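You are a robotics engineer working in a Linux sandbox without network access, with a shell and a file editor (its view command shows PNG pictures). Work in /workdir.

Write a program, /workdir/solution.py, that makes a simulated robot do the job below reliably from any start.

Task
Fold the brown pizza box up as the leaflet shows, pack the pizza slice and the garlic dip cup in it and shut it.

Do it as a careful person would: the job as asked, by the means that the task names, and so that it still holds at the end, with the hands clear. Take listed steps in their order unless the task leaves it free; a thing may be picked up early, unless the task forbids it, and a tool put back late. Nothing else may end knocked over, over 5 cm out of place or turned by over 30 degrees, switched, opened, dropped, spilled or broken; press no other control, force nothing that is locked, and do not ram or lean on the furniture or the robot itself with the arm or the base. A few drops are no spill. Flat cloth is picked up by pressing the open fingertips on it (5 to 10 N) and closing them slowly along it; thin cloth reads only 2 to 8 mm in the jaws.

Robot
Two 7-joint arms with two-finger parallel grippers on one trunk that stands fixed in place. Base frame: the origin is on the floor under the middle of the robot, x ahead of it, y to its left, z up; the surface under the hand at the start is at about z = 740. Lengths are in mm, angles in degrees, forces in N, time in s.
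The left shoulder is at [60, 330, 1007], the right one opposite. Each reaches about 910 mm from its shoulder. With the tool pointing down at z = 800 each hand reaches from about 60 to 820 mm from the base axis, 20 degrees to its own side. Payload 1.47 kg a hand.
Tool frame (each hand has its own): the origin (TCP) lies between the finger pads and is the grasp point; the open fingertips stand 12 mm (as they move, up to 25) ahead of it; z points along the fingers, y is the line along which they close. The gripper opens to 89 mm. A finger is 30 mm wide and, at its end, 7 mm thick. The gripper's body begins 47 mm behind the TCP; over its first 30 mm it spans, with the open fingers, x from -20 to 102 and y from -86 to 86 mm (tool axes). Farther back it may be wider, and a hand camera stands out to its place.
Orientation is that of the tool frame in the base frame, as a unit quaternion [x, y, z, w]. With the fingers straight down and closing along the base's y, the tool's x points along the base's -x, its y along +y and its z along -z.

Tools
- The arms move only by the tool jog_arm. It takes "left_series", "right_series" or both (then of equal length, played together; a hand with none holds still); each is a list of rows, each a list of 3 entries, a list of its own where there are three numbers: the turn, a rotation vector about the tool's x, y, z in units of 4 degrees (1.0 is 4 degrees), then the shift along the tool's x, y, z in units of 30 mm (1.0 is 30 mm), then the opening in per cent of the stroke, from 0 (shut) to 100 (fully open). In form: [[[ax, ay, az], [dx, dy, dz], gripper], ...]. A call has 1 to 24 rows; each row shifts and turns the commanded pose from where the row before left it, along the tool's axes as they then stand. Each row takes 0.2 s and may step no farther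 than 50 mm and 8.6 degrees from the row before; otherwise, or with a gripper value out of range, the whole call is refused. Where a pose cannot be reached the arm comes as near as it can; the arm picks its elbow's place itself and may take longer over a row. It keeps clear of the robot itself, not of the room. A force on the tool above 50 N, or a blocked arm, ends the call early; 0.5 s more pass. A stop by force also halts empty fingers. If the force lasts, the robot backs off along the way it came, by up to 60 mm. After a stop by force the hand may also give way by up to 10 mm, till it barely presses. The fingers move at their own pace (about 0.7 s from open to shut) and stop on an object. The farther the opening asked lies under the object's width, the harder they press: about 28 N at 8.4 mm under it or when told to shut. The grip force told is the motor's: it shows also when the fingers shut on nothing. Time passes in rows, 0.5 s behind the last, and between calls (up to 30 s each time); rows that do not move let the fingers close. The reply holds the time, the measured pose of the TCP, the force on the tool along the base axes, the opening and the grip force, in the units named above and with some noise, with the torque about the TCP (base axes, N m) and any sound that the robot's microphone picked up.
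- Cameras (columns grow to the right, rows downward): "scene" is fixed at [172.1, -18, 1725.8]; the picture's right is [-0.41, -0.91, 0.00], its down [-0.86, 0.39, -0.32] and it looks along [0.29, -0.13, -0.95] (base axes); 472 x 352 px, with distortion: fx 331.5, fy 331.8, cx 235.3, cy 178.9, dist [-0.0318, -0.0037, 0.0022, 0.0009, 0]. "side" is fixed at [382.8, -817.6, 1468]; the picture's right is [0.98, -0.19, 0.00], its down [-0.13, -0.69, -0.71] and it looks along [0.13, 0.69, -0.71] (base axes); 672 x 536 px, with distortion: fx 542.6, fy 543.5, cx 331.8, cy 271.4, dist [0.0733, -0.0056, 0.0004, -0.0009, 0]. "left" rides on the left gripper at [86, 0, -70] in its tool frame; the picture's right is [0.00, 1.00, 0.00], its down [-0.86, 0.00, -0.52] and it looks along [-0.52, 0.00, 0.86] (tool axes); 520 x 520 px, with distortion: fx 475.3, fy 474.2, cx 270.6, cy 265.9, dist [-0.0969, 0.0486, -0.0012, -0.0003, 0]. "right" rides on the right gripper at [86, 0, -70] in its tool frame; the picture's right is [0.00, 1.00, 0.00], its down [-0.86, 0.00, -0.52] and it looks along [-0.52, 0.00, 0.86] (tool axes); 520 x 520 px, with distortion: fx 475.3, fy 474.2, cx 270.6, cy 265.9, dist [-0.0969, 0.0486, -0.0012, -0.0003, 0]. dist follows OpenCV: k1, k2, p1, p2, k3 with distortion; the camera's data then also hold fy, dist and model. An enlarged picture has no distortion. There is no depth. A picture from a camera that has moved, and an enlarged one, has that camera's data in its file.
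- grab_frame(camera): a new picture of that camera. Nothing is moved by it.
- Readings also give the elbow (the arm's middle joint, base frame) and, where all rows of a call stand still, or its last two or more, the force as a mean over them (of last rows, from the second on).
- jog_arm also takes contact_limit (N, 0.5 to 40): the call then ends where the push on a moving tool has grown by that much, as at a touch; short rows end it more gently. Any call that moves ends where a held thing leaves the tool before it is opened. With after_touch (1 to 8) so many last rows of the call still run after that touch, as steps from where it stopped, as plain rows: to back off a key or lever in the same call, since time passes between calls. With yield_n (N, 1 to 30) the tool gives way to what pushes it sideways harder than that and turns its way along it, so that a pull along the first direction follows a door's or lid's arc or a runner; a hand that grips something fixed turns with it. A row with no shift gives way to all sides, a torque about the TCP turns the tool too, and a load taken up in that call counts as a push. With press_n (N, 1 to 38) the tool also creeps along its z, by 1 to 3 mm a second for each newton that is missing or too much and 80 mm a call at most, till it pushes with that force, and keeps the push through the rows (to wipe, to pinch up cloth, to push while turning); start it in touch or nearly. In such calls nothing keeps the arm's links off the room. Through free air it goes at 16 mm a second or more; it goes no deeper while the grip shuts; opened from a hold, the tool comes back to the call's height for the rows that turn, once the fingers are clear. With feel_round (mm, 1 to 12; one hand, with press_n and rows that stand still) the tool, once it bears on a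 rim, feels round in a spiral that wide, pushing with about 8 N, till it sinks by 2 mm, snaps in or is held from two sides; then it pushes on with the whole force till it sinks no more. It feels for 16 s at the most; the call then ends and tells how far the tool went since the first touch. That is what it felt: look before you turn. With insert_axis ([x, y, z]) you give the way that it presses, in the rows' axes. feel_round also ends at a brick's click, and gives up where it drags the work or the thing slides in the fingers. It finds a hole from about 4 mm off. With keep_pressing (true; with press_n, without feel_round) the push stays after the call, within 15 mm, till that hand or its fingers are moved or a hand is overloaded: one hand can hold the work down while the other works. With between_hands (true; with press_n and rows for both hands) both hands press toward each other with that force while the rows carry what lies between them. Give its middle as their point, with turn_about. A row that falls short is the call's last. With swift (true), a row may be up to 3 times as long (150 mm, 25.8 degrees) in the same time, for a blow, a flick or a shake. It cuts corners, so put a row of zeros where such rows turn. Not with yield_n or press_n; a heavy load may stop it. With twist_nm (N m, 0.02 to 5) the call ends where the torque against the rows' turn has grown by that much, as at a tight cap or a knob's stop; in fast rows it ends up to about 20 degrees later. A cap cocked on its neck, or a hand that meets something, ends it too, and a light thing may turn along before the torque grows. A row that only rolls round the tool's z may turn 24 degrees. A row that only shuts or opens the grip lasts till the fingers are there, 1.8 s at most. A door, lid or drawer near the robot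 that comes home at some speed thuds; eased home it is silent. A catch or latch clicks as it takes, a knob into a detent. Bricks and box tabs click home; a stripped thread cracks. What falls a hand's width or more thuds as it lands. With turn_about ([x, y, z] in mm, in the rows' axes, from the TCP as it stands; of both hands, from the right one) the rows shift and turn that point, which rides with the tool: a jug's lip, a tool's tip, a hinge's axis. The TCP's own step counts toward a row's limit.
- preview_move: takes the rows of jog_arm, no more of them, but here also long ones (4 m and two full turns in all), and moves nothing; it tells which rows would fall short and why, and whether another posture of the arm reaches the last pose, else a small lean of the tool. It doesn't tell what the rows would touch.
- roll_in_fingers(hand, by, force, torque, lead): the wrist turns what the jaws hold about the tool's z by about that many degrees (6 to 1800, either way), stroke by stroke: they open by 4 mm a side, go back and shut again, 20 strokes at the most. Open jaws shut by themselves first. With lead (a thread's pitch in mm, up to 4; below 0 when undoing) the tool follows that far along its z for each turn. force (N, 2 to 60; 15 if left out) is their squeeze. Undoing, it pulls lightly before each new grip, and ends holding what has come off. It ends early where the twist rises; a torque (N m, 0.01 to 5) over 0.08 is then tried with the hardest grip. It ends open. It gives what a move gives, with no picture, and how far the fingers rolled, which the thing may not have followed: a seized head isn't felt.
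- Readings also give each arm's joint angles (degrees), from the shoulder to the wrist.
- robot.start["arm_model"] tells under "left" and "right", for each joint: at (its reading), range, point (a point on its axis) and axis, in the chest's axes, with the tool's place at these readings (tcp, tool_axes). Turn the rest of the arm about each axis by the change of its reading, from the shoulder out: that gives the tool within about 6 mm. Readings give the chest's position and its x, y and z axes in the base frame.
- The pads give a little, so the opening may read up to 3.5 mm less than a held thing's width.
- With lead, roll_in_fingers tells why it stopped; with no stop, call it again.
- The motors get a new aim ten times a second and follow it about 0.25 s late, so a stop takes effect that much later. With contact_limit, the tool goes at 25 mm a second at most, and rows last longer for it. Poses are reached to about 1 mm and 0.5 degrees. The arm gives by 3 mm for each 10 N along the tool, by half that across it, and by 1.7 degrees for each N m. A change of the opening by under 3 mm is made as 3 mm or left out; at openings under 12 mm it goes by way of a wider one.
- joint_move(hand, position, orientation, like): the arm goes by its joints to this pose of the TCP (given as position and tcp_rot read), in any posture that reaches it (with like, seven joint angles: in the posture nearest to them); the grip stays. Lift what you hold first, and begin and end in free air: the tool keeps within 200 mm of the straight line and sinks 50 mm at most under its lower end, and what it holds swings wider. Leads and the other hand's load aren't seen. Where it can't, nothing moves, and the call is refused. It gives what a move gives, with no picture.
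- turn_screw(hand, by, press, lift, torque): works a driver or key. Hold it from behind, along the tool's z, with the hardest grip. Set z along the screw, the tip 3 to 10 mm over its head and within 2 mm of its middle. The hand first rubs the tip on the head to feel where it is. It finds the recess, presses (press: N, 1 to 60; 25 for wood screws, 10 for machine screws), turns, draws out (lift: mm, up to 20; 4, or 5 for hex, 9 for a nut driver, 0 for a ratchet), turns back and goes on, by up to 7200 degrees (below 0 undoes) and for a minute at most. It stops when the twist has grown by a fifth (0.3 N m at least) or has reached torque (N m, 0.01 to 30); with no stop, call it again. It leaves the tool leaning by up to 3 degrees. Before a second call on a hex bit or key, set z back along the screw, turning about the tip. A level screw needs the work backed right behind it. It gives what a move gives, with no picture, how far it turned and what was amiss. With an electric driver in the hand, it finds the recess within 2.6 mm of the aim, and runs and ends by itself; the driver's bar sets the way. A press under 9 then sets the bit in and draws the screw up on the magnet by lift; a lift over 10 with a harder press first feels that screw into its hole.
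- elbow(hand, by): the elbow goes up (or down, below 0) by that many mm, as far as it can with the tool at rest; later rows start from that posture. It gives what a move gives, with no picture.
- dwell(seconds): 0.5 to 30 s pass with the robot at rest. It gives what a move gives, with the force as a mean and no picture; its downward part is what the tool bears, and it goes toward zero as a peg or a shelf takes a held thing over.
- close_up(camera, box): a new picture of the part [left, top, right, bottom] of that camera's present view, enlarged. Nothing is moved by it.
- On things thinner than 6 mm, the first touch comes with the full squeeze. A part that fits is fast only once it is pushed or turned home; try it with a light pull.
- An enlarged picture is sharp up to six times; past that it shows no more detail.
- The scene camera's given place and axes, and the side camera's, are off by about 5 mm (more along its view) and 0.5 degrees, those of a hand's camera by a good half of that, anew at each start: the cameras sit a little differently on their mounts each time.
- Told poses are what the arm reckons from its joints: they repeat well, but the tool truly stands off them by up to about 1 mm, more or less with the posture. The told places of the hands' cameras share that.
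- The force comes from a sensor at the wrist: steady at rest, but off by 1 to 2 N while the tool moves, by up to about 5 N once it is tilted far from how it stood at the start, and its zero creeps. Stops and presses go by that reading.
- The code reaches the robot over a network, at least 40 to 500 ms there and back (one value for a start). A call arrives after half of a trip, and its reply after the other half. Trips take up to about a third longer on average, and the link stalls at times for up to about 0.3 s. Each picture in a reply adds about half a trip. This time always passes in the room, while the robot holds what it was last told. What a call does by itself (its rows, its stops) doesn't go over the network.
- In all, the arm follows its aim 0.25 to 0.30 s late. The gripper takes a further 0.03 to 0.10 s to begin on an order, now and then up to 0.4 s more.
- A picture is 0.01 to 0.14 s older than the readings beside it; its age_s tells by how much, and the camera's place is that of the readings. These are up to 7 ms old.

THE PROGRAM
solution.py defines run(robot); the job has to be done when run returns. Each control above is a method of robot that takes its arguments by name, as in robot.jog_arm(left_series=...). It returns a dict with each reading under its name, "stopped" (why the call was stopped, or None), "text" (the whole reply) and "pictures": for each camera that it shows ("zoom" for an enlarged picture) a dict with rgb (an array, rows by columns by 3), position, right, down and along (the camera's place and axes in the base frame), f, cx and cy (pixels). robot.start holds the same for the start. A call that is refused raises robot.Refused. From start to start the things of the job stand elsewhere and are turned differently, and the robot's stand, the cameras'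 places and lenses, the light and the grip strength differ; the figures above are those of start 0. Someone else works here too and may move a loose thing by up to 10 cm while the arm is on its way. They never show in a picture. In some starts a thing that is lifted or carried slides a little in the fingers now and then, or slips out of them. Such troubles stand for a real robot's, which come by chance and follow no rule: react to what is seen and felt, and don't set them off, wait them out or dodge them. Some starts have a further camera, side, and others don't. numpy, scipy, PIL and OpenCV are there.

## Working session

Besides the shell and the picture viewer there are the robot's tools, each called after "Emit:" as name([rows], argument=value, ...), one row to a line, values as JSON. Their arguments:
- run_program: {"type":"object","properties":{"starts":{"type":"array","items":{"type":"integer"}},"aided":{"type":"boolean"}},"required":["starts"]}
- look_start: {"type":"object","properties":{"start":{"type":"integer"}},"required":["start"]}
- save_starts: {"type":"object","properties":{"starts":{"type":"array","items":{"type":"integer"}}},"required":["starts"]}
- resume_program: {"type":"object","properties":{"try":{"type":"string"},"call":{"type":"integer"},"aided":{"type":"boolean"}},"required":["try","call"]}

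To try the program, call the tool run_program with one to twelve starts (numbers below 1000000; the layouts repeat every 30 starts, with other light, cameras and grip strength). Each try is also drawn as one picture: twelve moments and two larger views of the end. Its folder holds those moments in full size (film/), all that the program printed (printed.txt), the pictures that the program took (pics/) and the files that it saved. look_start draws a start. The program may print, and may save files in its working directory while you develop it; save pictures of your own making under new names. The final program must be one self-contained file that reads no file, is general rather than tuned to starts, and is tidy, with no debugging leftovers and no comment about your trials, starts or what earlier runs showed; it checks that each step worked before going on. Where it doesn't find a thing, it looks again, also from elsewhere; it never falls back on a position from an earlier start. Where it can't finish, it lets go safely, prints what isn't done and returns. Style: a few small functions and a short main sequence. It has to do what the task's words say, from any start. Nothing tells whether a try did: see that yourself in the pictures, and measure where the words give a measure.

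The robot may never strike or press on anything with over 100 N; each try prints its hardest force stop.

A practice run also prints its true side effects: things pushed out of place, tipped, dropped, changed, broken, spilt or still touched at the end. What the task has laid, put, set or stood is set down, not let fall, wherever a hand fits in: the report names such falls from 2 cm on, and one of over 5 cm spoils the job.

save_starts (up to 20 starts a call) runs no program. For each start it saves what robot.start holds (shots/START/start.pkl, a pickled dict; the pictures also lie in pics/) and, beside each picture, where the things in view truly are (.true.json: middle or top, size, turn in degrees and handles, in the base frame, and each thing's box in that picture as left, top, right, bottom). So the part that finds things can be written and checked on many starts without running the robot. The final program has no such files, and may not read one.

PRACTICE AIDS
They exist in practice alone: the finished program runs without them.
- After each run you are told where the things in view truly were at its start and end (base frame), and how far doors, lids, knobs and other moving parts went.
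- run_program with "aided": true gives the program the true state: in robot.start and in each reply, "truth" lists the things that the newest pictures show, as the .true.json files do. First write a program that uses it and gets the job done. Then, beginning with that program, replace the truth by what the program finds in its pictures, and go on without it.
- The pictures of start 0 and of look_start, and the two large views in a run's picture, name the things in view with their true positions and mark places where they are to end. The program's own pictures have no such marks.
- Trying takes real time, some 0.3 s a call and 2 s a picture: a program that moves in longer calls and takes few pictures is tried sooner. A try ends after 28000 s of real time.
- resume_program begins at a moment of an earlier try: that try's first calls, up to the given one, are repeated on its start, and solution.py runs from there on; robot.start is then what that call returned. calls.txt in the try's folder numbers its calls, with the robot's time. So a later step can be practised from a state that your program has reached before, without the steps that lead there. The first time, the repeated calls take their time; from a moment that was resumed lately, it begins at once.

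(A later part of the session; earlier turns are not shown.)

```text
truly, parts that move: brown pizza box inner wall turns from 90 (shut) to 0 (open) degrees: 0 at the start, -0.1 to 107.9 on the way, 98.4 at the end; brown pizza box wall top turns from 90 (shut) to 0 (open) degrees: -0 at the start, -0 to 97.4 on the way, 80.7 at the end; brown pizza box right side turns from 90 (shut) to 0 (open) degrees: 0 at the start, 0 to 156.2 on the way, 90.5 at the end; brown pizza box front wall turns from 90 (shut) to 0 (open) degrees: -0 at the start, -0.1 to 90.5 on the way, 89.5 at the end; brown pizza box right back ear turns from 90 (shut) to 0 (open) degrees: 0 at the start, -63.4 to 151.7 on the way, 89.4 at the end; brown pizza box right front ear turns from 90 (shut) to 0 (open) degrees: -0 at the start, -63.4 to 144.6 on the way, 89.6 at the end; brown pizza box back wall turns from 90 (shut) to 0 (open) degrees: -0 at the start, -0.1 to 90.5 on the way, 87.5 at the end; brown pizza box left front ear turns from 90 (shut) to 0 (open) degrees: -0 at the start, -27.9 to 142.9 on the way, 89.6 at the end
The box is folded, packed and shut.

start 200: the program ran to its end; ended at 797 s after 428 calls; force stops 0; side effects: none; picture: runs/099_start200/film.png
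truly, at the start (base frame, mm): brown pizza box middle [449.0, -111.0, 741.0], turned 161.0 degrees; pizza slice middle [546.0, 120.0, 750.0], turned -83.0 degrees; brown pizza box inside top [448.0, -112.0, 743.0], turned 161.0 degrees; garlic dip cup middle [363.0, 241.0, 752.0], turned -120.0 degrees; brown pizza box left side middle [553.0, -147.0, 741.0], turned to 0.0 degrees (shut 90.0, open 0.0); brown pizza box right side middle [344.0, -75.0, 741.0], turned to 0.0 degrees (shut 90.0, open 0.0); brown pizza box back wall middle [411.0, -220.0, 741.0], turned to -0.0 degrees (shut 90.0, open 0.0); brown pizza box front wall middle [487.0, -1.0, 741.0], turned to -0.0 degrees (shut 90.0, open 0.0); brown pizza box wall top middle [495.0, 25.0, 741.0], turned to -0.0 degrees (shut 90.0, open 0.0); brown pizza box left back ear middle [516.0, -256.0, 741.0], turned to 0.0 degrees (shut 90.0, open 0.0); brown pizza box right back ear middle [307.0, -184.0, 741.0], turned to 0.0 degrees (shut 90.0, open 0.0); brown pizza box left front ear middle [592.0, -36.0, 741.0], turned to -0.0 degrees (shut 90.0, open 0.0); brown pizza box right front ear middle [383.0, 36.0, 741.0], turned to -0.0 degrees (shut 90.0, open 0.0); brown pizza box inner wall middle [504.0, 50.0, 741.0], turned to 0.0 degrees (shut 90.0, open 0.0); brown pizza box lid middle [375.0, -325.0, 741.0], turned to 0.0 degrees (shut 90.0, open 0.0); pizza box leaflet middle [757.0, -115.0, 873.0], turned -100.0 degrees
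truly, at the end (base frame, mm): brown pizza box middle [454.0, -117.0, 741.0], turned 179.0 degrees; pizza slice middle [422.0, -128.0, 753.0], turned 179.0 degrees; brown pizza box inside top [454.0, -119.0, 743.0], turned 179.0 degrees; garlic dip cup middle [492.0, -123.0, 755.0], turned -83.0 degrees; brown pizza box wall top middle [455.0, -29.0, 790.0], turned to 80.2 degrees (shut 90.0, open 0.0); brown pizza box front wall middle [455.0, -25.0, 766.0], turned to 89.5 degrees (shut 90.0, open 0.0); brown pizza box inner wall middle [455.0, -32.0, 767.0], turned to 98.8 degrees (shut 90.0, open 0.0); brown pizza box lid flap middle [455.0, -36.0, 763.0], turned to 87.3 degrees (shut 90.0, open 0.0); brown pizza box right front ear middle [398.0, -28.0, 765.0], turned to 89.6 degrees (shut 90.0, open 0.0); brown pizza box left front ear middle [512.0, -29.0, 766.0], turned to 89.6 degrees (shut 90.0, open 0.0); brown pizza box lid middle [454.0, -123.0, 786.0], turned to 92.8 degrees (shut 90.0, open 0.0); brown pizza box right lid wing middle [373.0, -119.0, 767.0], turned to 94.5 degrees (shut 90.0, open 0.0); brown pizza box left lid wing middle [534.0, -121.0, 767.0], turned to 94.6 degrees (shut 90.0, open 0.0); brown pizza box right side middle [368.0, -116.0, 766.0], turned to 90.5 degrees (shut 90.0, open 0.0); brown pizza box left side middle [541.0, -118.0, 766.0], turned to 89.5 degrees (shut 90.0, open 0.0); brown pizza box back wall middle [453.0, -209.0, 766.0], turned to 89.4 degrees (shut 90.0, open 0.0)
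truly, parts that move: brown pizza box left side turns from 90 (shut) to 0 (open) degrees: 0 at the start, 0 to 148.6 on the way, 89.5 at the end; brown pizza box right side turns from 90 (shut) to 0 (open) degrees: 0 at the start, 0 to 156.2 on the way, 90.5 at the end; brown pizza box back wall turns from 90 (shut) to 0 (open) degrees: -0 at the start, -0.1 to 90.5 on the way, 89.4 at the end; brown pizza box front wall turns from 90 (shut) to 0 (open) degrees: -0 at the start, -0.2 to 90.5 on the way, 89.5 at the end; brown pizza box wall top turns from 90 (shut) to 0 (open) degrees: -0 at the start, -0.2 to 96.3 on the way, 80.2 at the end; brown pizza box left back ear turns from 90 (shut) to 0 (open) degrees: 0 at the start, -35.5 to 151.7 on the way, 89.5 at the end; brown pizza box right back ear turns from 90 (shut) to 0 (open) degrees: 0 at the start, -63.6 to 151.3 on the way, 89.6 at the end; brown pizza box left front ear turns from 90 (shut) to 0 (open) degrees: -0 at the start, -35.6 to 144.9 on the way, 89.6 at the end
The box is folded, packed and shut.

start 202: the program ran to its end; ended at 790 s after 429 calls; force stops 0; side effects: none; picture: runs/099_start202/film.png
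truly, at the start (base frame, mm): brown pizza box middle [515.0, -69.0, 741.0], turned 170.0 degrees; pizza slice middle [648.0, 172.0, 750.0], turned 39.0 degrees; brown pizza box inside top [515.0, -70.0, 743.0], turned 170.0 degrees; garlic dip cup middle [421.0, 157.0, 752.0], turned -80.0 degrees; brown pizza box right back ear middle [387.0, -164.0, 741.0], turned to 0.0 degrees (shut 90.0, open 0.0); brown pizza box back wall middle [496.0, -183.0, 741.0], turned to -0.0 degrees (shut 90.0, open 0.0); brown pizza box right side middle [406.0, -50.0, 741.0], turned to 0.0 degrees (shut 90.0, open 0.0); brown pizza box right lid wing middle [378.0, -278.0, 741.0], turned to 0.0 degrees (shut 90.0, open 0.0); brown pizza box lid middle [477.0, -292.0, 741.0], turned to 0.0 degrees (shut 90.0, open 0.0); brown pizza box left back ear middle [605.0, -201.0, 741.0], turned to 0.0 degrees (shut 90.0, open 0.0); brown pizza box left side middle [624.0, -87.0, 741.0], turned to 0.0 degrees (shut 90.0, open 0.0); brown pizza box right front ear middle [426.0, 66.0, 741.0], turned to -0.0 degrees (shut 90.0, open 0.0); brown pizza box front wall middle [535.0, 46.0, 741.0], turned to -0.0 degrees (shut 90.0, open 0.0); brown pizza box wall top middle [539.0, 73.0, 741.0], turned to -0.0 degrees (shut 90.0, open 0.0); brown pizza box left lid wing middle [576.0, -312.0, 741.0], turned to 0.0 degrees (shut 90.0, open 0.0); brown pizza box inner wall middle [544.0, 99.0, 741.0], turned to 0.0 degrees (shut 90.0, open 0.0)
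truly, at the end (base frame, mm): brown pizza box middle [517.0, -120.0, 741.0], turned 180.0 degrees; pizza slice middle [487.0, -121.0, 753.0], turned -1.0 degrees; brown pizza box inside top [517.0, -122.0, 743.0], turned 180.0 degrees; garlic dip cup middle [553.0, -128.0, 755.0], turned -34.0 degrees; brown pizza box wall top middle [518.0, -31.0, 790.0], turned to 81.4 degrees (shut 90.0, open 0.0); brown pizza box front wall middle [518.0, -28.0, 766.0], turned to 89.5 degrees (shut 90.0, open 0.0); brown pizza box inner wall middle [518.0, -35.0, 767.0], turned to 97.7 degrees (shut 90.0, open 0.0); brown pizza box lid flap middle [518.0, -40.0, 763.0], turned to 85.1 degrees (shut 90.0, open 0.0); brown pizza box left front ear middle [575.0, -32.0, 766.0], turned to 89.6 degrees (shut 90.0, open 0.0); brown pizza box right front ear middle [461.0, -31.0, 765.0], turned to 89.6 degrees (shut 90.0, open 0.0); brown pizza box lid middle [517.0, -127.0, 786.0], turned to 94.7 degrees (shut 90.0, open 0.0); brown pizza box left side middle [604.0, -120.0, 766.0], turned to 89.6 degrees (shut 90.0, open 0.0); brown pizza box left lid wing middle [598.0, -125.0, 767.0], turned to 93.4 degrees (shut 90.0, open 0.0); brown pizza box right side middle [431.0, -120.0, 766.0], turned to 90.8 degrees (shut 90.0, open 0.0); brown pizza box right lid wing middle [436.0, -124.0, 767.0], turned to 92.9 degrees (shut 90.0, open 0.0); brown pizza box back wall middle [517.0, -213.0, 766.0], turned to 87.5 degrees (shut 90.0, open 0.0)
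truly, parts that move: brown pizza box right back ear turns from 90 (shut) to 0 (open) degrees: 0 at the start, -58.8 to 153 on the way, 89.5 at the end; brown pizza box back wall turns from 90 (shut) to 0 (open) degrees: -0 at the start, -0.1 to 90.5 on the way, 87.5 at the end; brown pizza box right side turns from 90 (shut) to 0 (open) degrees: 0 at the start, 0 to 154.8 on the way, 90.8 at the end; brown pizza box right lid wing turns from 90 (shut) to 0 (open) degrees: 0 at the start, 0 to 158.3 on the way, 92.9 at the end; brown pizza box lid turns from 90 (shut) to 0 (open) degrees: 0 at the start, -1.3 to 94.7 on the way, 94.7 at the end; brown pizza box left back ear turns from 90 (shut) to 0 (open) degrees: 0 at the start, -27.9 to 149.7 on the way, 89.4 at the end; brown pizza box left side turns from 90 (shut) to 0 (open) degrees: 0 at the start, 0 to 146.7 on the way, 89.6 at the end; brown pizza box right front ear turns from 90 (shut) to 0 (open) degrees: -0 at the start, -58.8 to 146.8 on the way, 89.6 at the end
The box is folded, packed and shut.

start 206: the program ran to its end; ended at 814 s after 425 calls; force stops 0; side effects: none; picture: runs/099_start206/film.png
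truly, at the start (base frame, mm): brown pizza box middle [388.0, -192.0, 741.0], turned -173.0 degrees; pizza slice middle [365.0, 185.0, 750.0], turned 151.0 degrees; brown pizza box inside top [388.0, -194.0, 743.0], turned -173.0 degrees; garlic dip cup middle [536.0, 110.0, 752.0], turned 152.0 degrees; brown pizza box back wall middle [402.0, -307.0, 741.0], turned to -0.0 degrees (shut 90.0, open 0.0); brown pizza box left back ear middle [512.0, -293.0, 741.0], turned to 0.0 degrees (shut 90.0, open 0.0); brown pizza box left side middle [498.0, -179.0, 741.0], turned to 0.0 degrees (shut 90.0, open 0.0); brown pizza box lid middle [416.0, -417.0, 741.0], turned to 0.0 degrees (shut 90.0, open 0.0); brown pizza box right back ear middle [293.0, -320.0, 741.0], turned to 0.0 degrees (shut 90.0, open 0.0); brown pizza box inner wall middle [367.0, -24.0, 741.0], turned to 0.0 degrees (shut 90.0, open 0.0); brown pizza box left lid wing middle [516.0, -408.0, 741.0], turned to 0.0 degrees (shut 90.0, open 0.0); brown pizza box right side middle [278.0, -206.0, 741.0], turned to 0.0 degrees (shut 90.0, open 0.0); brown pizza box wall top middle [371.0, -50.0, 741.0], turned to -0.0 degrees (shut 90.0, open 0.0); brown pizza box front wall middle [374.0, -77.0, 741.0], turned to -0.0 degrees (shut 90.0, open 0.0); brown pizza box left front ear middle [483.0, -62.0, 741.0], turned to -0.0 degrees (shut 90.0, open 0.0); brown pizza box right lid wing middle [316.0, -432.0, 741.0], turned to 0.0 degrees (shut 90.0, open 0.0)
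truly, at the end (base frame, mm): brown pizza box middle [437.0, -121.0, 741.0], turned -179.0 degrees; pizza slice middle [407.0, -132.0, 753.0], turned -179.0 degrees; brown pizza box inside top [437.0, -122.0, 743.0], turned -179.0 degrees; garlic dip cup middle [475.0, -126.0, 755.0], turned -162.0 degrees; brown pizza box wall top middle [436.0, -32.0, 790.0], turned to 82.5 degrees (shut 90.0, open 0.0); brown pizza box front wall middle [435.0, -29.0, 766.0], turned to 89.5 degrees (shut 90.0, open 0.0); brown pizza box inner wall middle [436.0, -36.0, 767.0], turned to 97.3 degrees (shut 90.0, open 0.0); brown pizza box lid flap middle [436.0, -40.0, 763.0], turned to 84.3 degrees (shut 90.0, open 0.0); brown pizza box right front ear middle [378.0, -34.0, 765.0], turned to 89.6 degrees (shut 90.0, open 0.0); brown pizza box left front ear middle [493.0, -31.0, 765.0], turned to 89.6 degrees (shut 90.0, open 0.0); brown pizza box lid middle [438.0, -128.0, 786.0], turned to 94.6 degrees (shut 90.0, open 0.0); brown pizza box right lid wing middle [357.0, -127.0, 767.0], turned to 95.2 degrees (shut 90.0, open 0.0); brown pizza box right side middle [351.0, -123.0, 766.0], turned to 90.2 degrees (shut 90.0, open 0.0); brown pizza box left lid wing middle [518.0, -124.0, 767.0], turned to 95.7 degrees (shut 90.0, open 0.0); brown pizza box left side middle [524.0, -119.0, 766.0], turned to 90.1 degrees (shut 90.0, open 0.0); brown pizza box back wall middle [439.0, -213.0, 766.0], turned to 87.5 degrees (shut 90.0, open 0.0)
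truly, parts that move: brown pizza box back wall turns from 90 (shut) to 0 (open) degrees: -0 at the start, -0.1 to 90.5 on the way, 87.5 at the end; brown pizza box left back ear turns from 90 (shut) to 0 (open) degrees: 0 at the start, -53.8 to 151.1 on the way, 89.4 at the end; brown pizza box left side turns from 90 (shut) to 0 (open) degrees: 0 at the start, 0 to 153.5 on the way, 90.1 at the end; brown pizza box lid turns from 90 (shut) to 0 (open) degrees: 0 at the start, -1.3 to 94.7 on the way, 94.6 at the end; brown pizza box right back ear turns from 90 (shut) to 0 (open) degrees: 0 at the start, -64.6 to 151.7 on the way, 89.4 at the end; brown pizza box inner wall turns from 90 (shut) to 0 (open) degrees: 0 at the start, -0.5 to 101.3 on the way, 97.3 at the end; brown pizza box left lid wing turns from 90 (shut) to 0 (open) degrees: 0 at the start, 0 to 163 on the way, 95.7 at the end; brown pizza box right side turns from 90 (shut) to 0 (open) degrees: 0 at the start, 0 to 156.5 on the way, 90.2 at the end
The box is folded, packed and shut.

start 208: the program ran to its end; ended at 1061 s after 525 calls; force stops 0; side effects: none; picture: runs/099_start208/film.png
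truly, at the start (base frame, mm): brown pizza box middle [488.0, 40.0, 741.0], turned 175.0 degrees; pizza slice middle [776.0, 80.0, 750.0], turned -74.0 degrees; brown pizza box inside top [488.0, 39.0, 743.0], turned 175.0 degrees; garlic dip cup middle [593.0, 333.0, 752.0], turned -110.0 degrees; brown pizza box inner wall middle [505.0, 210.0, 741.0], turned to 0.0 degrees (shut 90.0, open 0.0); brown pizza box wall top middle [502.0, 183.0, 741.0], turned to -0.0 degrees (shut 90.0, open 0.0); brown pizza box front wall middle [499.0, 155.0, 741.0], turned to -0.0 degrees (shut 90.0, open 0.0); brown pizza box back wall middle [478.0, -75.0, 741.0], turned to -0.0 degrees (shut 90.0, open 0.0); brown pizza box left back ear middle [588.0, -85.0, 741.0], turned to 0.0 degrees (shut 90.0, open 0.0); brown pizza box left front ear middle [610.0, 147.0, 741.0], turned to -0.0 degrees (shut 90.0, open 0.0); brown pizza box lid middle [467.0, -185.0, 741.0], turned to 0.0 degrees (shut 90.0, open 0.0); brown pizza box right front ear middle [390.0, 168.0, 741.0], turned to -0.0 degrees (shut 90.0, open 0.0); brown pizza box left lid wing middle [567.0, -198.0, 741.0], turned to 0.0 degrees (shut 90.0, open 0.0); brown pizza box right back ear middle [368.0, -64.0, 741.0], turned to 0.0 degrees (shut 90.0, open 0.0); brown pizza box left side middle [599.0, 30.0, 741.0], turned to 0.0 degrees (shut 90.0, open 0.0); brown pizza box right lid wing middle [367.0, -179.0, 741.0], turned to 0.0 degrees (shut 90.0, open 0.0)
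truly, at the end (base frame, mm): brown pizza box middle [529.0, -281.0, 741.0], turned -168.0 degrees; pizza slice middle [488.0, -248.0, 779.0], turned -168.0 degrees; brown pizza box inside top [530.0, -282.0, 743.0], turned -168.0 degrees; garlic dip cup middle [593.0, 333.0, 752.0], turned -110.0 degrees; brown pizza box wall top middle [510.0, -194.0, 790.0], turned to 81.3 degrees (shut 90.0, open 0.0); brown pizza box inner wall middle [511.0, -198.0, 767.0], turned to 97.8 degrees (shut 90.0, open 0.0); brown pizza box right front ear middle [455.0, -207.0, 765.0], turned to 89.6 degrees (shut 90.0, open 0.0); brown pizza box front wall middle [510.0, -191.0, 766.0], turned to 89.5 degrees (shut 90.0, open 0.0); brown pizza box right side middle [445.0, -299.0, 766.0], turned to 90.9 degrees (shut 90.0, open 0.0); brown pizza box left front ear middle [566.0, -182.0, 765.0], turned to 89.6 degrees (shut 90.0, open 0.0); brown pizza box left side middle [614.0, -262.0, 766.0], turned to 90.4 degrees (shut 90.0, open 0.0); brown pizza box right back ear middle [491.0, -381.0, 765.0], turned to 86.4 degrees (shut 90.0, open 0.0); brown pizza box left back ear middle [607.0, -356.0, 765.0], turned to 85.9 degrees (shut 90.0, open 0.0); brown pizza box back wall middle [554.0, -390.0, 754.0], turned to 31.0 degrees (shut 90.0, open 0.0); brown pizza box right lid wing middle [494.0, -495.0, 827.0], turned to 94.4 degrees (shut 90.0, open 0.0); brown pizza box lid middle [574.0, -484.0, 809.0], turned to -1.6 degrees (shut 90.0, open 0.0)
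truly, parts that move: brown pizza box inner wall turns from 90 (shut) to 0 (open) degrees: 0 at the start, -3.7 to 101.7 on the way, 97.8 at the end; brown pizza box wall top turns from 90 (shut) to 0 (open) degrees: -0 at the start, -0 to 97.9 on the way, 81.3 at the end; brown pizza box front wall turns from 90 (shut) to 0 (open) degrees: -0 at the start, -0.2 to 90.5 on the way, 89.5 at the end; brown pizza box back wall turns from 90 (shut) to 0 (open) degrees: -0 at the start, -0.2 to 85.6 on the way, 31 at the end; brown pizza box left back ear turns from 90 (shut) to 0 (open) degrees: 0 at the start, -28.5 to 151.2 on the way, 85.9 at the end; brown pizza box left front ear turns from 90 (shut) to 0 (open) degrees: -0 at the start, -28.5 to 144.4 on the way, 89.6 at the end; brown pizza box lid turns from 90 (shut) to 0 (open) degrees: 0 at the start, -1.6 to 5 on the way, -1.6 at the end; brown pizza box right front ear turns from 90 (shut) to 0 (open) degrees: -0 at the start, -66.1 to 145.5 on the way, 89.6 at the end
pack the slice: the box is not where it was
pack the slice: the left arm does not reach
pack the slice: the fingers do not get down beside the pizza slice
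pack the slice: the fingers do not get down beside the pizza slice
pack the slice: the fingers do not get down beside the pizza slice
pack the slice: the fingers do not get down beside the pizza slice
pack the slice: the fingers do not get down beside the pizza slice
Not done: pack the slice, pack the cup, shut the lid

start 212: the program ran to its end; ended at 783 s after 427 calls; force stops 0; side effects: none; picture: runs/099_start212/film.png
truly, at the start (base frame, mm): brown pizza box middle [523.0, -254.0, 741.0], turned 180.0 degrees; pizza slice middle [547.0, 105.0, 750.0], turned -133.0 degrees; brown pizza box inside top [523.0, -256.0, 743.0], turned 180.0 degrees; garlic dip cup middle [598.0, -4.0, 752.0], turned -122.0 degrees; brown pizza box back wall middle [523.0, -370.0, 741.0], turned to -0.0 degrees (shut 90.0, open 0.0); brown pizza box lid middle [522.0, -480.0, 741.0], turned to 0.0 degrees (shut 90.0, open 0.0); brown pizza box right back ear middle [412.0, -369.0, 741.0], turned to 0.0 degrees (shut 90.0, open 0.0); brown pizza box right lid wing middle [421.0, -483.0, 741.0], turned to 0.0 degrees (shut 90.0, open 0.0); brown pizza box left lid wing middle [623.0, -484.0, 741.0], turned to 0.0 degrees (shut 90.0, open 0.0); brown pizza box left back ear middle [633.0, -370.0, 741.0], turned to 0.0 degrees (shut 90.0, open 0.0); brown pizza box lid flap middle [522.0, -586.0, 741.0], turned to 0.0 degrees (shut 90.0, open 0.0); brown pizza box right side middle [412.0, -254.0, 741.0], turned to 0.0 degrees (shut 90.0, open 0.0); brown pizza box left side middle [634.0, -254.0, 741.0], turned to 0.0 degrees (shut 90.0, open 0.0); brown pizza box inner wall middle [524.0, -84.0, 741.0], turned to 0.0 degrees (shut 90.0, open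 0.0); brown pizza box right front ear middle [413.0, -136.0, 741.0], turned to -0.0 degrees (shut 90.0, open 0.0); brown pizza box wall top middle [523.0, -111.0, 741.0], turned to -0.0 degrees (shut 90.0, open 0.0)
truly, at the end (base frame, mm): brown pizza box middle [452.0, -108.0, 741.0], turned -179.0 degrees; pizza slice middle [420.0, -119.0, 753.0], turned -179.0 degrees; brown pizza box inside top [452.0, -109.0, 743.0], turned -179.0 degrees; garlic dip cup middle [487.0, -113.0, 755.0], turned -122.0 degrees; brown pizza box wall top middle [450.0, -19.0, 790.0], turned to 82.6 degrees (shut 90.0, open 0.0); brown pizza box front wall middle [450.0, -16.0, 766.0], turned to 89.5 degrees (shut 90.0, open 0.0); brown pizza box inner wall middle [450.0, -23.0, 767.0], turned to 96.4 degrees (shut 90.0, open 0.0); brown pizza box lid flap middle [450.0, -28.0, 763.0], turned to 85.1 degrees (shut 90.0, open 0.0); brown pizza box right front ear middle [393.0, -20.0, 765.0], turned to 89.6 degrees (shut 90.0, open 0.0); brown pizza box left front ear middle [507.0, -18.0, 765.0], turned to 89.6 degrees (shut 90.0, open 0.0); brown pizza box lid middle [452.0, -115.0, 786.0], turned to 94.6 degrees (shut 90.0, open 0.0); brown pizza box right side middle [366.0, -109.0, 766.0], turned to 91.1 degrees (shut 90.0, open 0.0); brown pizza box right lid wing middle [371.0, -114.0, 767.0], turned to 94.8 degrees (shut 90.0, open 0.0); brown pizza box left lid wing middle [532.0, -111.0, 767.0], turned to 95.2 degrees (shut 90.0, open 0.0); brown pizza box left side middle [538.0, -106.0, 766.0], turned to 90.2 degrees (shut 90.0, open 0.0); brown pizza box back wall middle [453.0, -200.0, 766.0], turned to 87.5 degrees (shut 90.0, open 0.0)
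truly, parts that move: brown pizza box back wall turns from 90 (shut) to 0 (open) degrees: -0 at the start, -2.1 to 90.5 on the way, 87.5 at the end; brown pizza box lid turns from 90 (shut) to 0 (open) degrees: 0 at the start, -1.4 to 94.7 on the way, 94.6 at the end; brown pizza box right back ear turns from 90 (shut) to 0 (open) degrees: 0 at the start, -64.8 to 150.9 on the way, 89.5 at the end; brown pizza box right lid wing turns from 90 (shut) to 0 (open) degrees: 0 at the start, 0 to 161.4 on the way, 94.8 at the end; brown pizza box left lid wing turns from 90 (shut) to 0 (open) degrees: 0 at the start, 0 to 162.5 on the way, 95.2 at the end; brown pizza box left back ear turns from 90 (shut) to 0 (open) degrees: 0 at the start, -50.3 to 152.2 on the way, 89.4 at the end; brown pizza box lid flap turns from 90 (shut) to 0 (open) degrees: 0 at the start, 0 to 117.9 on the way, 85.1 at the end; brown pizza box right side turns from 90 (shut) to 0 (open) degrees: 0 at the start, 0 to 156.6 on the way, 91.1 at the end
The box is folded, packed and shut.

start 220: the program ran to its end; ended at 837 s after 449 calls; force stops 0; side effects: none; picture: runs/099_start220/film.png
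truly, at the start (base frame, mm): brown pizza box middle [619.0, -75.0, 741.0], turned -172.0 degrees; pizza slice middle [577.0, 204.0, 750.0], turned 7.0 degrees; brown pizza box inside top [619.0, -77.0, 743.0], turned -172.0 degrees; garlic dip cup middle [476.0, 120.0, 752.0], turned -98.0 degrees; brown pizza box right side middle [510.0, -91.0, 741.0], turned to 0.0 degrees (shut 90.0, open 0.0); brown pizza box right back ear middle [527.0, -205.0, 741.0], turned to 0.0 degrees (shut 90.0, open 0.0); brown pizza box right front ear middle [493.0, 25.0, 741.0], turned to -0.0 degrees (shut 90.0, open 0.0); brown pizza box inner wall middle [595.0, 93.0, 741.0], turned to 0.0 degrees (shut 90.0, open 0.0); brown pizza box back wall middle [636.0, -190.0, 741.0], turned to -0.0 degrees (shut 90.0, open 0.0); brown pizza box right lid wing middle [553.0, -317.0, 741.0], turned to 0.0 degrees (shut 90.0, open 0.0); brown pizza box wall top middle [599.0, 66.0, 741.0], turned to -0.0 degrees (shut 90.0, open 0.0); brown pizza box front wall middle [603.0, 39.0, 741.0], turned to -0.0 degrees (shut 90.0, open 0.0); brown pizza box lid middle [652.0, -299.0, 741.0], turned to 0.0 degrees (shut 90.0, open 0.0); brown pizza box left side middle [729.0, -59.0, 741.0], turned to 0.0 degrees (shut 90.0, open 0.0); brown pizza box left back ear middle [745.0, -173.0, 741.0], turned to 0.0 degrees (shut 90.0, open 0.0); brown pizza box left front ear middle [712.0, 57.0, 741.0], turned to -0.0 degrees (shut 90.0, open 0.0)
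truly, at the end (base frame, mm): brown pizza box middle [514.0, -116.0, 741.0], turned 179.0 degrees; pizza slice middle [481.0, -117.0, 753.0], turned -1.0 degrees; brown pizza box inside top [514.0, -117.0, 743.0], turned 179.0 degrees; garlic dip cup middle [550.0, -122.0, 755.0], turned -51.0 degrees; brown pizza box wall top middle [514.0, -27.0, 790.0], turned to 81.2 degrees (shut 90.0, open 0.0); brown pizza box front wall middle [514.0, -24.0, 766.0], turned to 89.5 degrees (shut 90.0, open 0.0); brown pizza box inner wall middle [514.0, -31.0, 767.0], turned to 97.9 degrees (shut 90.0, open 0.0); brown pizza box lid flap middle [514.0, -35.0, 763.0], turned to 85.2 degrees (shut 90.0, open 0.0); brown pizza box right front ear middle [457.0, -27.0, 765.0], turned to 89.6 degrees (shut 90.0, open 0.0); brown pizza box left front ear middle [572.0, -28.0, 766.0], turned to 89.6 degrees (shut 90.0, open 0.0); brown pizza box lid middle [514.0, -123.0, 786.0], turned to 94.5 degrees (shut 90.0, open 0.0); brown pizza box right side middle [427.0, -115.0, 766.0], turned to 90.6 degrees (shut 90.0, open 0.0); brown pizza box right lid wing middle [433.0, -119.0, 767.0], turned to 94.0 degrees (shut 90.0, open 0.0); brown pizza box left lid wing middle [594.0, -121.0, 767.0], turned to 94.3 degrees (shut 90.0, open 0.0); brown pizza box left side middle [600.0, -116.0, 766.0], turned to 89.6 degrees (shut 90.0, open 0.0); brown pizza box back wall middle [513.0, -208.0, 766.0], turned to 87.6 degrees (shut 90.0, open 0.0)
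truly, parts that move: brown pizza box right side turns from 90 (shut) to 0 (open) degrees: 0 at the start, 0 to 157 on the way, 90.6 at the end; brown pizza box right back ear turns from 90 (shut) to 0 (open) degrees: 0 at the start, -66.1 to 151.4 on the way, 89.5 at the end; brown pizza box right front ear turns from 90 (shut) to 0 (open) degrees: -0 at the start, -66.1 to 144.9 on the way, 89.6 at the end; brown pizza box inner wall turns from 90 (shut) to 0 (open) degrees: 0 at the start, -6.2 to 110.5 on the way, 97.9 at the end; brown pizza box back wall turns from 90 (shut) to 0 (open) degrees: -0 at the start, -0.1 to 90.5 on the way, 87.6 at the end; brown pizza box right lid wing turns from 90 (shut) to 0 (open) degrees: 0 at the start, 0 to 159.5 on the way, 94 at the end; brown pizza box wall top turns from 90 (shut) to 0 (open) degrees: -0 at the start, -0.1 to 97.3 on the way, 81.2 at the end; brown pizza box front wall turns from 90 (shut) to 0 (open) degrees: -0 at the start, -0.2 to 90.5 on the way, 89.5 at the end
The box is folded, packed and shut.

start 225: the program ran to its end; ended at 783 s after 434 calls; force stops 0; side effects: none; picture: runs/099_start225/film.png
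truly, at the start (base frame, mm): brown pizza box middle [414.0, -158.0, 741.0], turned -177.0 degrees; pizza slice middle [549.0, 188.0, 750.0], turned 13.0 degrees; brown pizza box inside top [415.0, -160.0, 743.0], turned -177.0 degrees; garlic dip cup middle [412.0, 173.0, 752.0], turned -103.0 degrees; brown pizza box back wall middle [421.0, -273.0, 741.0], turned to -0.0 degrees (shut 90.0, open 0.0); brown pizza box right back ear middle [311.0, -279.0, 741.0], turned to 0.0 degrees (shut 90.0, open 0.0); brown pizza box right side middle [304.0, -164.0, 741.0], turned to 0.0 degrees (shut 90.0, open 0.0); brown pizza box left back ear middle [531.0, -267.0, 741.0], turned to 0.0 degrees (shut 90.0, open 0.0); brown pizza box inner wall middle [405.0, 12.0, 741.0], turned to 0.0 degrees (shut 90.0, open 0.0); brown pizza box left side middle [525.0, -152.0, 741.0], turned to 0.0 degrees (shut 90.0, open 0.0); brown pizza box lid middle [427.0, -384.0, 741.0], turned to 0.0 degrees (shut 90.0, open 0.0); brown pizza box wall top middle [406.0, -15.0, 741.0], turned to -0.0 degrees (shut 90.0, open 0.0); brown pizza box right lid wing middle [327.0, -393.0, 741.0], turned to 0.0 degrees (shut 90.0, open 0.0); brown pizza box front wall middle [408.0, -42.0, 741.0], turned to -0.0 degrees (shut 90.0, open 0.0); brown pizza box left lid wing middle [528.0, -381.0, 741.0], turned to 0.0 degrees (shut 90.0, open 0.0); brown pizza box left front ear middle [518.0, -34.0, 741.0], turned to -0.0 degrees (shut 90.0, open 0.0)
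truly, at the end (base frame, mm): brown pizza box middle [425.0, -119.0, 741.0], turned -179.0 degrees; pizza slice middle [394.0, -119.0, 753.0], turned 1.0 degrees; brown pizza box inside top [426.0, -120.0, 743.0], turned -179.0 degrees; garlic dip cup middle [463.0, -124.0, 755.0], turned -58.0 degrees; brown pizza box wall top middle [424.0, -30.0, 790.0], turned to 81.6 degrees (shut 90.0, open 0.0); brown pizza box front wall middle [424.0, -27.0, 766.0], turned to 89.5 degrees (shut 90.0, open 0.0); brown pizza box inner wall middle [424.0, -34.0, 767.0], turned to 97.5 degrees (shut 90.0, open 0.0); brown pizza box lid flap middle [424.0, -38.0, 763.0], turned to 85.1 degrees (shut 90.0, open 0.0); brown pizza box left front ear middle [481.0, -29.0, 766.0], turned to 89.6 degrees (shut 90.0, open 0.0); brown pizza box right front ear middle [367.0, -31.0, 765.0], turned to 89.6 degrees (shut 90.0, open 0.0); brown pizza box lid middle [426.0, -126.0, 786.0], turned to 94.6 degrees (shut 90.0, open 0.0); brown pizza box left lid wing middle [506.0, -122.0, 767.0], turned to 94.7 degrees (shut 90.0, open 0.0); brown pizza box left side middle [512.0, -117.0, 766.0], turned to 89.9 degrees (shut 90.0, open 0.0); brown pizza box right side middle [339.0, -120.0, 766.0], turned to 90.7 degrees (shut 90.0, open 0.0); brown pizza box right lid wing middle [345.0, -125.0, 767.0], turned to 94.3 degrees (shut 90.0, open 0.0); brown pizza box back wall middle [427.0, -211.0, 766.0], turned to 87.5 degrees (shut 90.0, open 0.0)
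truly, parts that move: brown pizza box back wall turns from 90 (shut) to 0 (open) degrees: -0 at the start, -0.1 to 90.5 on the way, 87.5 at the end; brown pizza box right back ear turns from 90 (shut) to 0 (open) degrees: 0 at the start, -62.9 to 152.3 on the way, 89.5 at the end; brown pizza box right side turns from 90 (shut) to 0 (open) degrees: 0 at the start, 0 to 156 on the way, 90.7 at the end; brown pizza box left back ear turns from 90 (shut) to 0 (open) degrees: 0 at the start, -55.3 to 151 on the way, 89.4 at the end; brown pizza box inner wall turns from 90 (shut) to 0 (open) degrees: 0 at the start, -5.2 to 103.3 on the way, 97.5 at the end; brown pizza box left side turns from 90 (shut) to 0 (open) degrees: 0 at the start, 0 to 153.8 on the way, 89.9 at the end; brown pizza box lid turns from 90 (shut) to 0 (open) degrees: 0 at the start, -1.4 to 94.7 on the way, 94.6 at the end; brown pizza box wall top turns from 90 (shut) to 0 (open) degrees: -0 at the start, -0.1 to 97.4 on the way, 81.6 at the end
The box is folded, packed and shut.
```

```bash
cd /workdir; ls; ls runs/099_start208; cat runs/099_start208/printed.txt; wc -l src/*
```

```text
__pycache__
dev
l7.sh
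lg.sh
mg.sh
mk.sh
pics
rs.sh
runs
sh.sh
shots
solution.py
src
start0
summ.py
tr.sh
calls.txt
film
film.png
pics
printed.txt
solution.py
pack the slice: the box is not where it was
pack the slice: the left arm does not reach
pack the slice: the fingers do not get down beside the pizza slice
pack the slice: the fingers do not get down beside the pizza slice
pack the slice: the fingers do not get down beside the pizza slice
pack the slice: the fingers do not get down beside the pizza slice
pack the slice: the fingers do not get down beside the pizza slice
Not done: pack the slice, pack the cup, shut the lid
  123 src/a_geometry.py
  199 src/b_vision.py
  318 src/c_rig.py
  284 src/d_fold.py
  172 src/e_pack.py
   58 src/f_main.py
 1154 total
```

```bash
cd /workdir; cat src/f_main.py; cat src/e_pack.py
```

```text
# ---------------------------------------------------------------- the job

STEPS = [
    ("make room", make_room), ("calibrate the cameras", calibrate),
    ("near side wall", fold_side, -1), ("far side wall", fold_side, 1),
    ("near front ear", fold_ear, -1, 1), ("far front ear", fold_ear, 1, 1),
    ("front wall", raise_front_wall), ("inner wall", roll_front_wall), ("make room for the lid", make_room),
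    ("near back ear", fold_ear, -1, -1), ("far back ear", fold_ear, 1, -1),
    ("back wall", raise_back_wall),
    ("near wing", fold_wing, -1), ("far wing", fold_wing, 1), ("lid flap", fold_flap),
    ("pack the slice", pack, SLICE), ("pack the cup", pack, CUP), ("shut the lid", shut),
]


def back_off(rig):
    """Open the hands where they are and lift them clear, the one that pins the card last."""
    holder = rig.holding[:1]
    for hand in set(HANDS) - set(holder):
        rig.settle(hand)
        rig.grip(hand, min(rig.width(hand) + 20, STROKE))
        rig.nudge(hand, max(0, 200 - rig.here(hand)[0][2, 3]) * Z, step=10)
    let_go(rig, *holder)


def recover(rig):
    """Find the box afresh, and bring it back if it has been moved."""
    before = rig.box
    with suppress(Trouble):  # a raised lid hides the outline; the step then looks from near by
        survey(rig)
    if norm((rig.box - before)[:3, 3]) > 25 and "lid" in rig.flat:
        make_room(rig)


def manage(rig, name, step, *arguments):
    """Do a step, in several attempts if need be; returns whether it worked."""
    for attempt in range(7):
        try:
            if attempt:
                recover(rig)
            step(rig, *arguments)
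            return True
        except Trouble as trouble:
            print(f"{name}: {trouble}")
            rig.state("TROUBLE")  #D
            with suppress(Trouble):
                back_off(rig)
    return False


def run(robot):
    rig = Rig(robot)
    for number, step in enumerate(STEPS):
        if not manage(rig, *step):
            print("Not done:", ", ".join(name for name, *_ in STEPS[number:]))
            return
    print("The box is folded, packed and shut.")


# ---------------------------------------------------------------- packing and shutting

# How each food is found and held, where it goes in the box, and which way the hand then faces.
Food = namedtuple("Food", "name find width opening place azimuth")
SLICE = Food("pizza slice", find_slice, 54, 47, vec(-32, -6, CARD), -90)  # a harder grip would dent it
CUP = Food("dip cup", find_cup, 48, 44, vec(36, -6, CARD), 0)
SHOULDER = vec(60, 330, TABLE)  # the spot under the left one, in the base frame
NEAR = 165  # food whose middle is this near that of the tray, along X and Y, may touch a wall


def heading(azimuth):
    return vec(*cos_sin(azimuth), 0)


def seek(rig, food):
    """Look for a food in the tray, then over the table; returns its frame in the base frame."""
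    spot = food.find(locate(rig, "left", OVER_TRAY), rig.box)
    for x, y in ((510, 0), (540, -130), (420, 110)):
        if spot is None:
            go_high(rig, "left", x, y)
            spot = food.find(rig.picture("left"), rig.box)
    if spot is None:
        raise Trouble(f"the {food.name} is not to be seen")
    return spot


def approach(rig, food):
    """Look at a food from close above till it keeps still; returns its frame, with x toward the camera."""
    spot = seek(rig, food)
    for _ in range(5):
        place, away = apply(inv(rig.box), spot[:3, 3]), (spot[:3, 3] - SHOULDER) @ rig.box[:3, :3]
        outward = np.degrees(np.arctan2(away[1], away[0]))
        azimuth = outward - 20
        if food is SLICE:
            azimuth = outward + (rotvec(inv(rig.box) @ spot)[2] - outward + 140) % 180 - 140
        elif abs(place).max() < NEAR:  # the fingers go in alongside the nearest wall
            azimuth = -90 * (abs(place[1]) > abs(place[0]))
        side, lean = heading(np.clip(azimuth, outward - 50, outward + 30)), np.clip(norm(away) / 6 - 33, 5, LEVEL)
        rig.go("left", view(place + 260 * (Z + np.radians(LEVEL - lean) * side), side, lean))
        seen = food.find(rig.picture("left"), rig.box)
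        rig.food(food.name, seen)  #D
        if seen is not None and norm((seen - spot)[:3, 3]) < 3:
            return pose(apply(inv(rig.box), seen[:3, 3]), turn(Z, azimuth))
        spot = seek(rig, food) if seen is None else seen
    raise Trouble(f"the {food.name} does not keep still")


def pick(rig, food):
    """Grip a food from above; returns its frame and the hand's pose."""
    spot = approach(rig, food)
    place, width = spot[:3, 3], food.width + 18
    away = place - apply(inv(rig.box), SHOULDER)
    axes = turn(np.cross(away, Z), np.clip((norm(away) - 680) / 4, 0, 25)) @ facing(spot[:3, 0], 0)
    above = 5 + 15 * abs(axes[2, 0]) + food.width / 2 * abs(axes[2, 1])
    low = pose(place + above * Z - axes @ fingertip(axes, food.width), axes)
    rig.go("left", (pose(90 * Z) @ low, width), (pose(50 * Z) @ low, width))
    seen = food.find(rig.picture("left"), rig.box)
    rig.food(food.name, seen)  #D
    if seen is not None and norm(apply(inv(rig.box), seen[:3, 3]) - place) > 14:
        raise Trouble(f"the {food.name} has moved")
    rig.go("left", (low, width), step=3, contact_limit=3)
    if rig.here("left")[0][2, 3] > low[2, 3] + 4:
        raise Trouble(f"the fingers do not get down beside the {food.name}")
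    rig.grip("left", food.opening)
    rig.wait(.5)
    rig.show(f"grip {rig.reading['left_grip_force']}", "left")  #D
    if not rig.gripping("left"):
        raise Trouble(f"the {food.name} is not between the fingers")
    return spot, rig.here("left")[0]


def pack(rig, food):
    """Carry a food low over the table, lift it over the front wall and set it down in the tray."""
    spot, low = pick(rig, food)

    def held(place, azimuth, height=None):
        height = height or np.interp(abs(place).max(), [NEAR, NEAR + 35], [78, 36])
        return pose(place + height * Z, turn(Z, azimuth)) @ inv(spot) @ low, food.opening

    start, azimuth = spot[:3, 3], rotvec(spot)[2]
    entry = food.place if abs(start).max() < NEAR else vec(food.place[0], NEAR, CARD)
    way = map(held, np.linspace(start, entry, 5), np.linspace(azimuth, food.azimuth, 5))
    try:
        rig.go("left", *way, held(food.place, food.azimuth), held(food.place, food.azimuth, 16), step=30, loaded=True)
        rig.show(f"over {rig.reading['left_grip_force']}", "left")  #D
    except Trouble:
        if not rig.gripping("left"):  # what is still held is set down where it is
            raise
    rig.nudge("left", (low[2, 3] + CARD - rig.here("left")[0][2, 3]) * Z, step=3, contact_limit=3)
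    rig.show(f"down {rig.reading['left_grip_force']}", "left")  #D
    rig.grip("left", food.width + 10)
    rig.nudge("left", 90 * Z, step=15)
    seen = seek(rig, food)
    rig.food(food.name, seen)  #D
    if norm(apply(inv(rig.box), seen[:3, 3]) - food.place) > 18:
        raise Trouble(f"the {food.name} is not in its place")


def along(angle):
    """The way from the back hinge to the lid's end, when that is raised by angle."""
    c, s = cos_sin(angle)
    return vec(0, -c, s)


def on_lid(wall, lid, reach, flap=0, beyond=0):
    """A point on the outside, reach along the lid and beyond along the flap, at these fold angles."""
    return (vec(0, -91.5, CARD / 2) + WALL * along(wall) + reach * along(wall + lid)
            + beyond * along(wall + lid + flap) + CARD / 2 * along(wall + lid + flap - 90))


def shut(rig):
    """The right hand brings the lid over from behind; the left tucks the flap in and presses it home."""
    def behind(wall, lid, reach, off=0):
        axes, out = facing(Y, 60 - lid / 5), along(wall + lid - 90)
        return finger(on_lid(wall, lid, reach) + out * (off + 15 * abs(axes[:, 0] @ out)), axes, 50)

    def stop(y, z):
        return finger([0, y, z], facing(-Y, 50), 50, None, 1)

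    def tuck(lid, flap, beyond=23, off=0):
        return finger(on_lid(90, lid, 172, flap, beyond) + off * along(lid + flap), facing(-Y, 30), 50, None, 1)

    def on_top(lid, above=0):
        return finger(on_lid(90, lid, 160) + above * Z, facing(-Y, 35), 50, None, -1)

    def lower(left, lid):
        jammed = rig.move({"left": [left], "right": [behind(90, lid, 50)]}, step=4, contact_limit=12)
        rig.show(f"lower{lid}")  #D
        if jammed:
            raise Trouble("the lid jams")

    locate(rig, "left", OVER_TRAY)
    rig.move({"left": [stop(135, 110), stop(105, 42)],
              "right": [finger([0, -350, 220], facing(Y, 30), 50), finger([0, -340, 60], facing(Y, 60), 50)]})
    rig.ease("left", stop(94, 42), limit=6)
    rig.go("right", behind(25, 0, 150, 10))
    rig.go("right", *[behind(wall, 0, 150) for wall in range(30, 86, 5)], step=20)
    rig.show("90")  #D
    rig.go("right", behind(88, 0, 50), step=15)
    rig.go("right", *[behind(90, lid, 50) for lid in range(10, 71, 5)], step=4)
    rig.show("70")  #D
    rig.nudge("left", 30 * Y)
    rig.go("left", tuck(68, 55, off=30), tuck(68, 55, off=10))
    rig.go("left", *[tuck(70, flap) for flap in (70, 85, 100, 118)], step=4)
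    rig.show("tuck")  #D
    for lid, flap, beyond in ((75, 116, 21), (79, 112, 18), (82, 110, 11), (84, 106, 6)):
        lower(tuck(lid, flap, beyond), lid + 4)
    rig.nudge("left", vec(0, 20, 8), step=5)
    rig.go("left", rig.here("left", vec(0, 10, 50)), on_top(81, 8))
    rig.show("out")  #D
    for lid in (86, 90):
        lower(on_top(lid), lid + 2)
    rig.go("left", on_top(95), step=4, contact_limit=8)
    rig.nudge("left", -2 * Z)
    rig.wait(5)
    rig.show(f"top {rig.point('left', FINGERTIPS)[2]:.1f}")  #D
    if rig.point("left", FINGERTIPS)[2] > WALL + 3:
        raise Trouble("the lid does not go home")
    rig.nudge("left", 30 * Z, step=8)
    rig.nudge("right", 4 * Z)
    rig.nudge("right", vec(0, -20, 60))
    release(rig)
    rig.wait(10)
    locate(rig, "left", OVER_TRAY)
    rig.go("right", view(vec(0, -150, 250), Y, 65))
    gap = [[(x, 86, z) for x in range(-60, 61, 10)] for z in (WALL + 14, WALL + 18)]
    rig.state("end ")  #D
    if shows_card(rig, rig.picture("right"), gap) > .5:
        raise Trouble("the lid stands open")
    release(rig)
```

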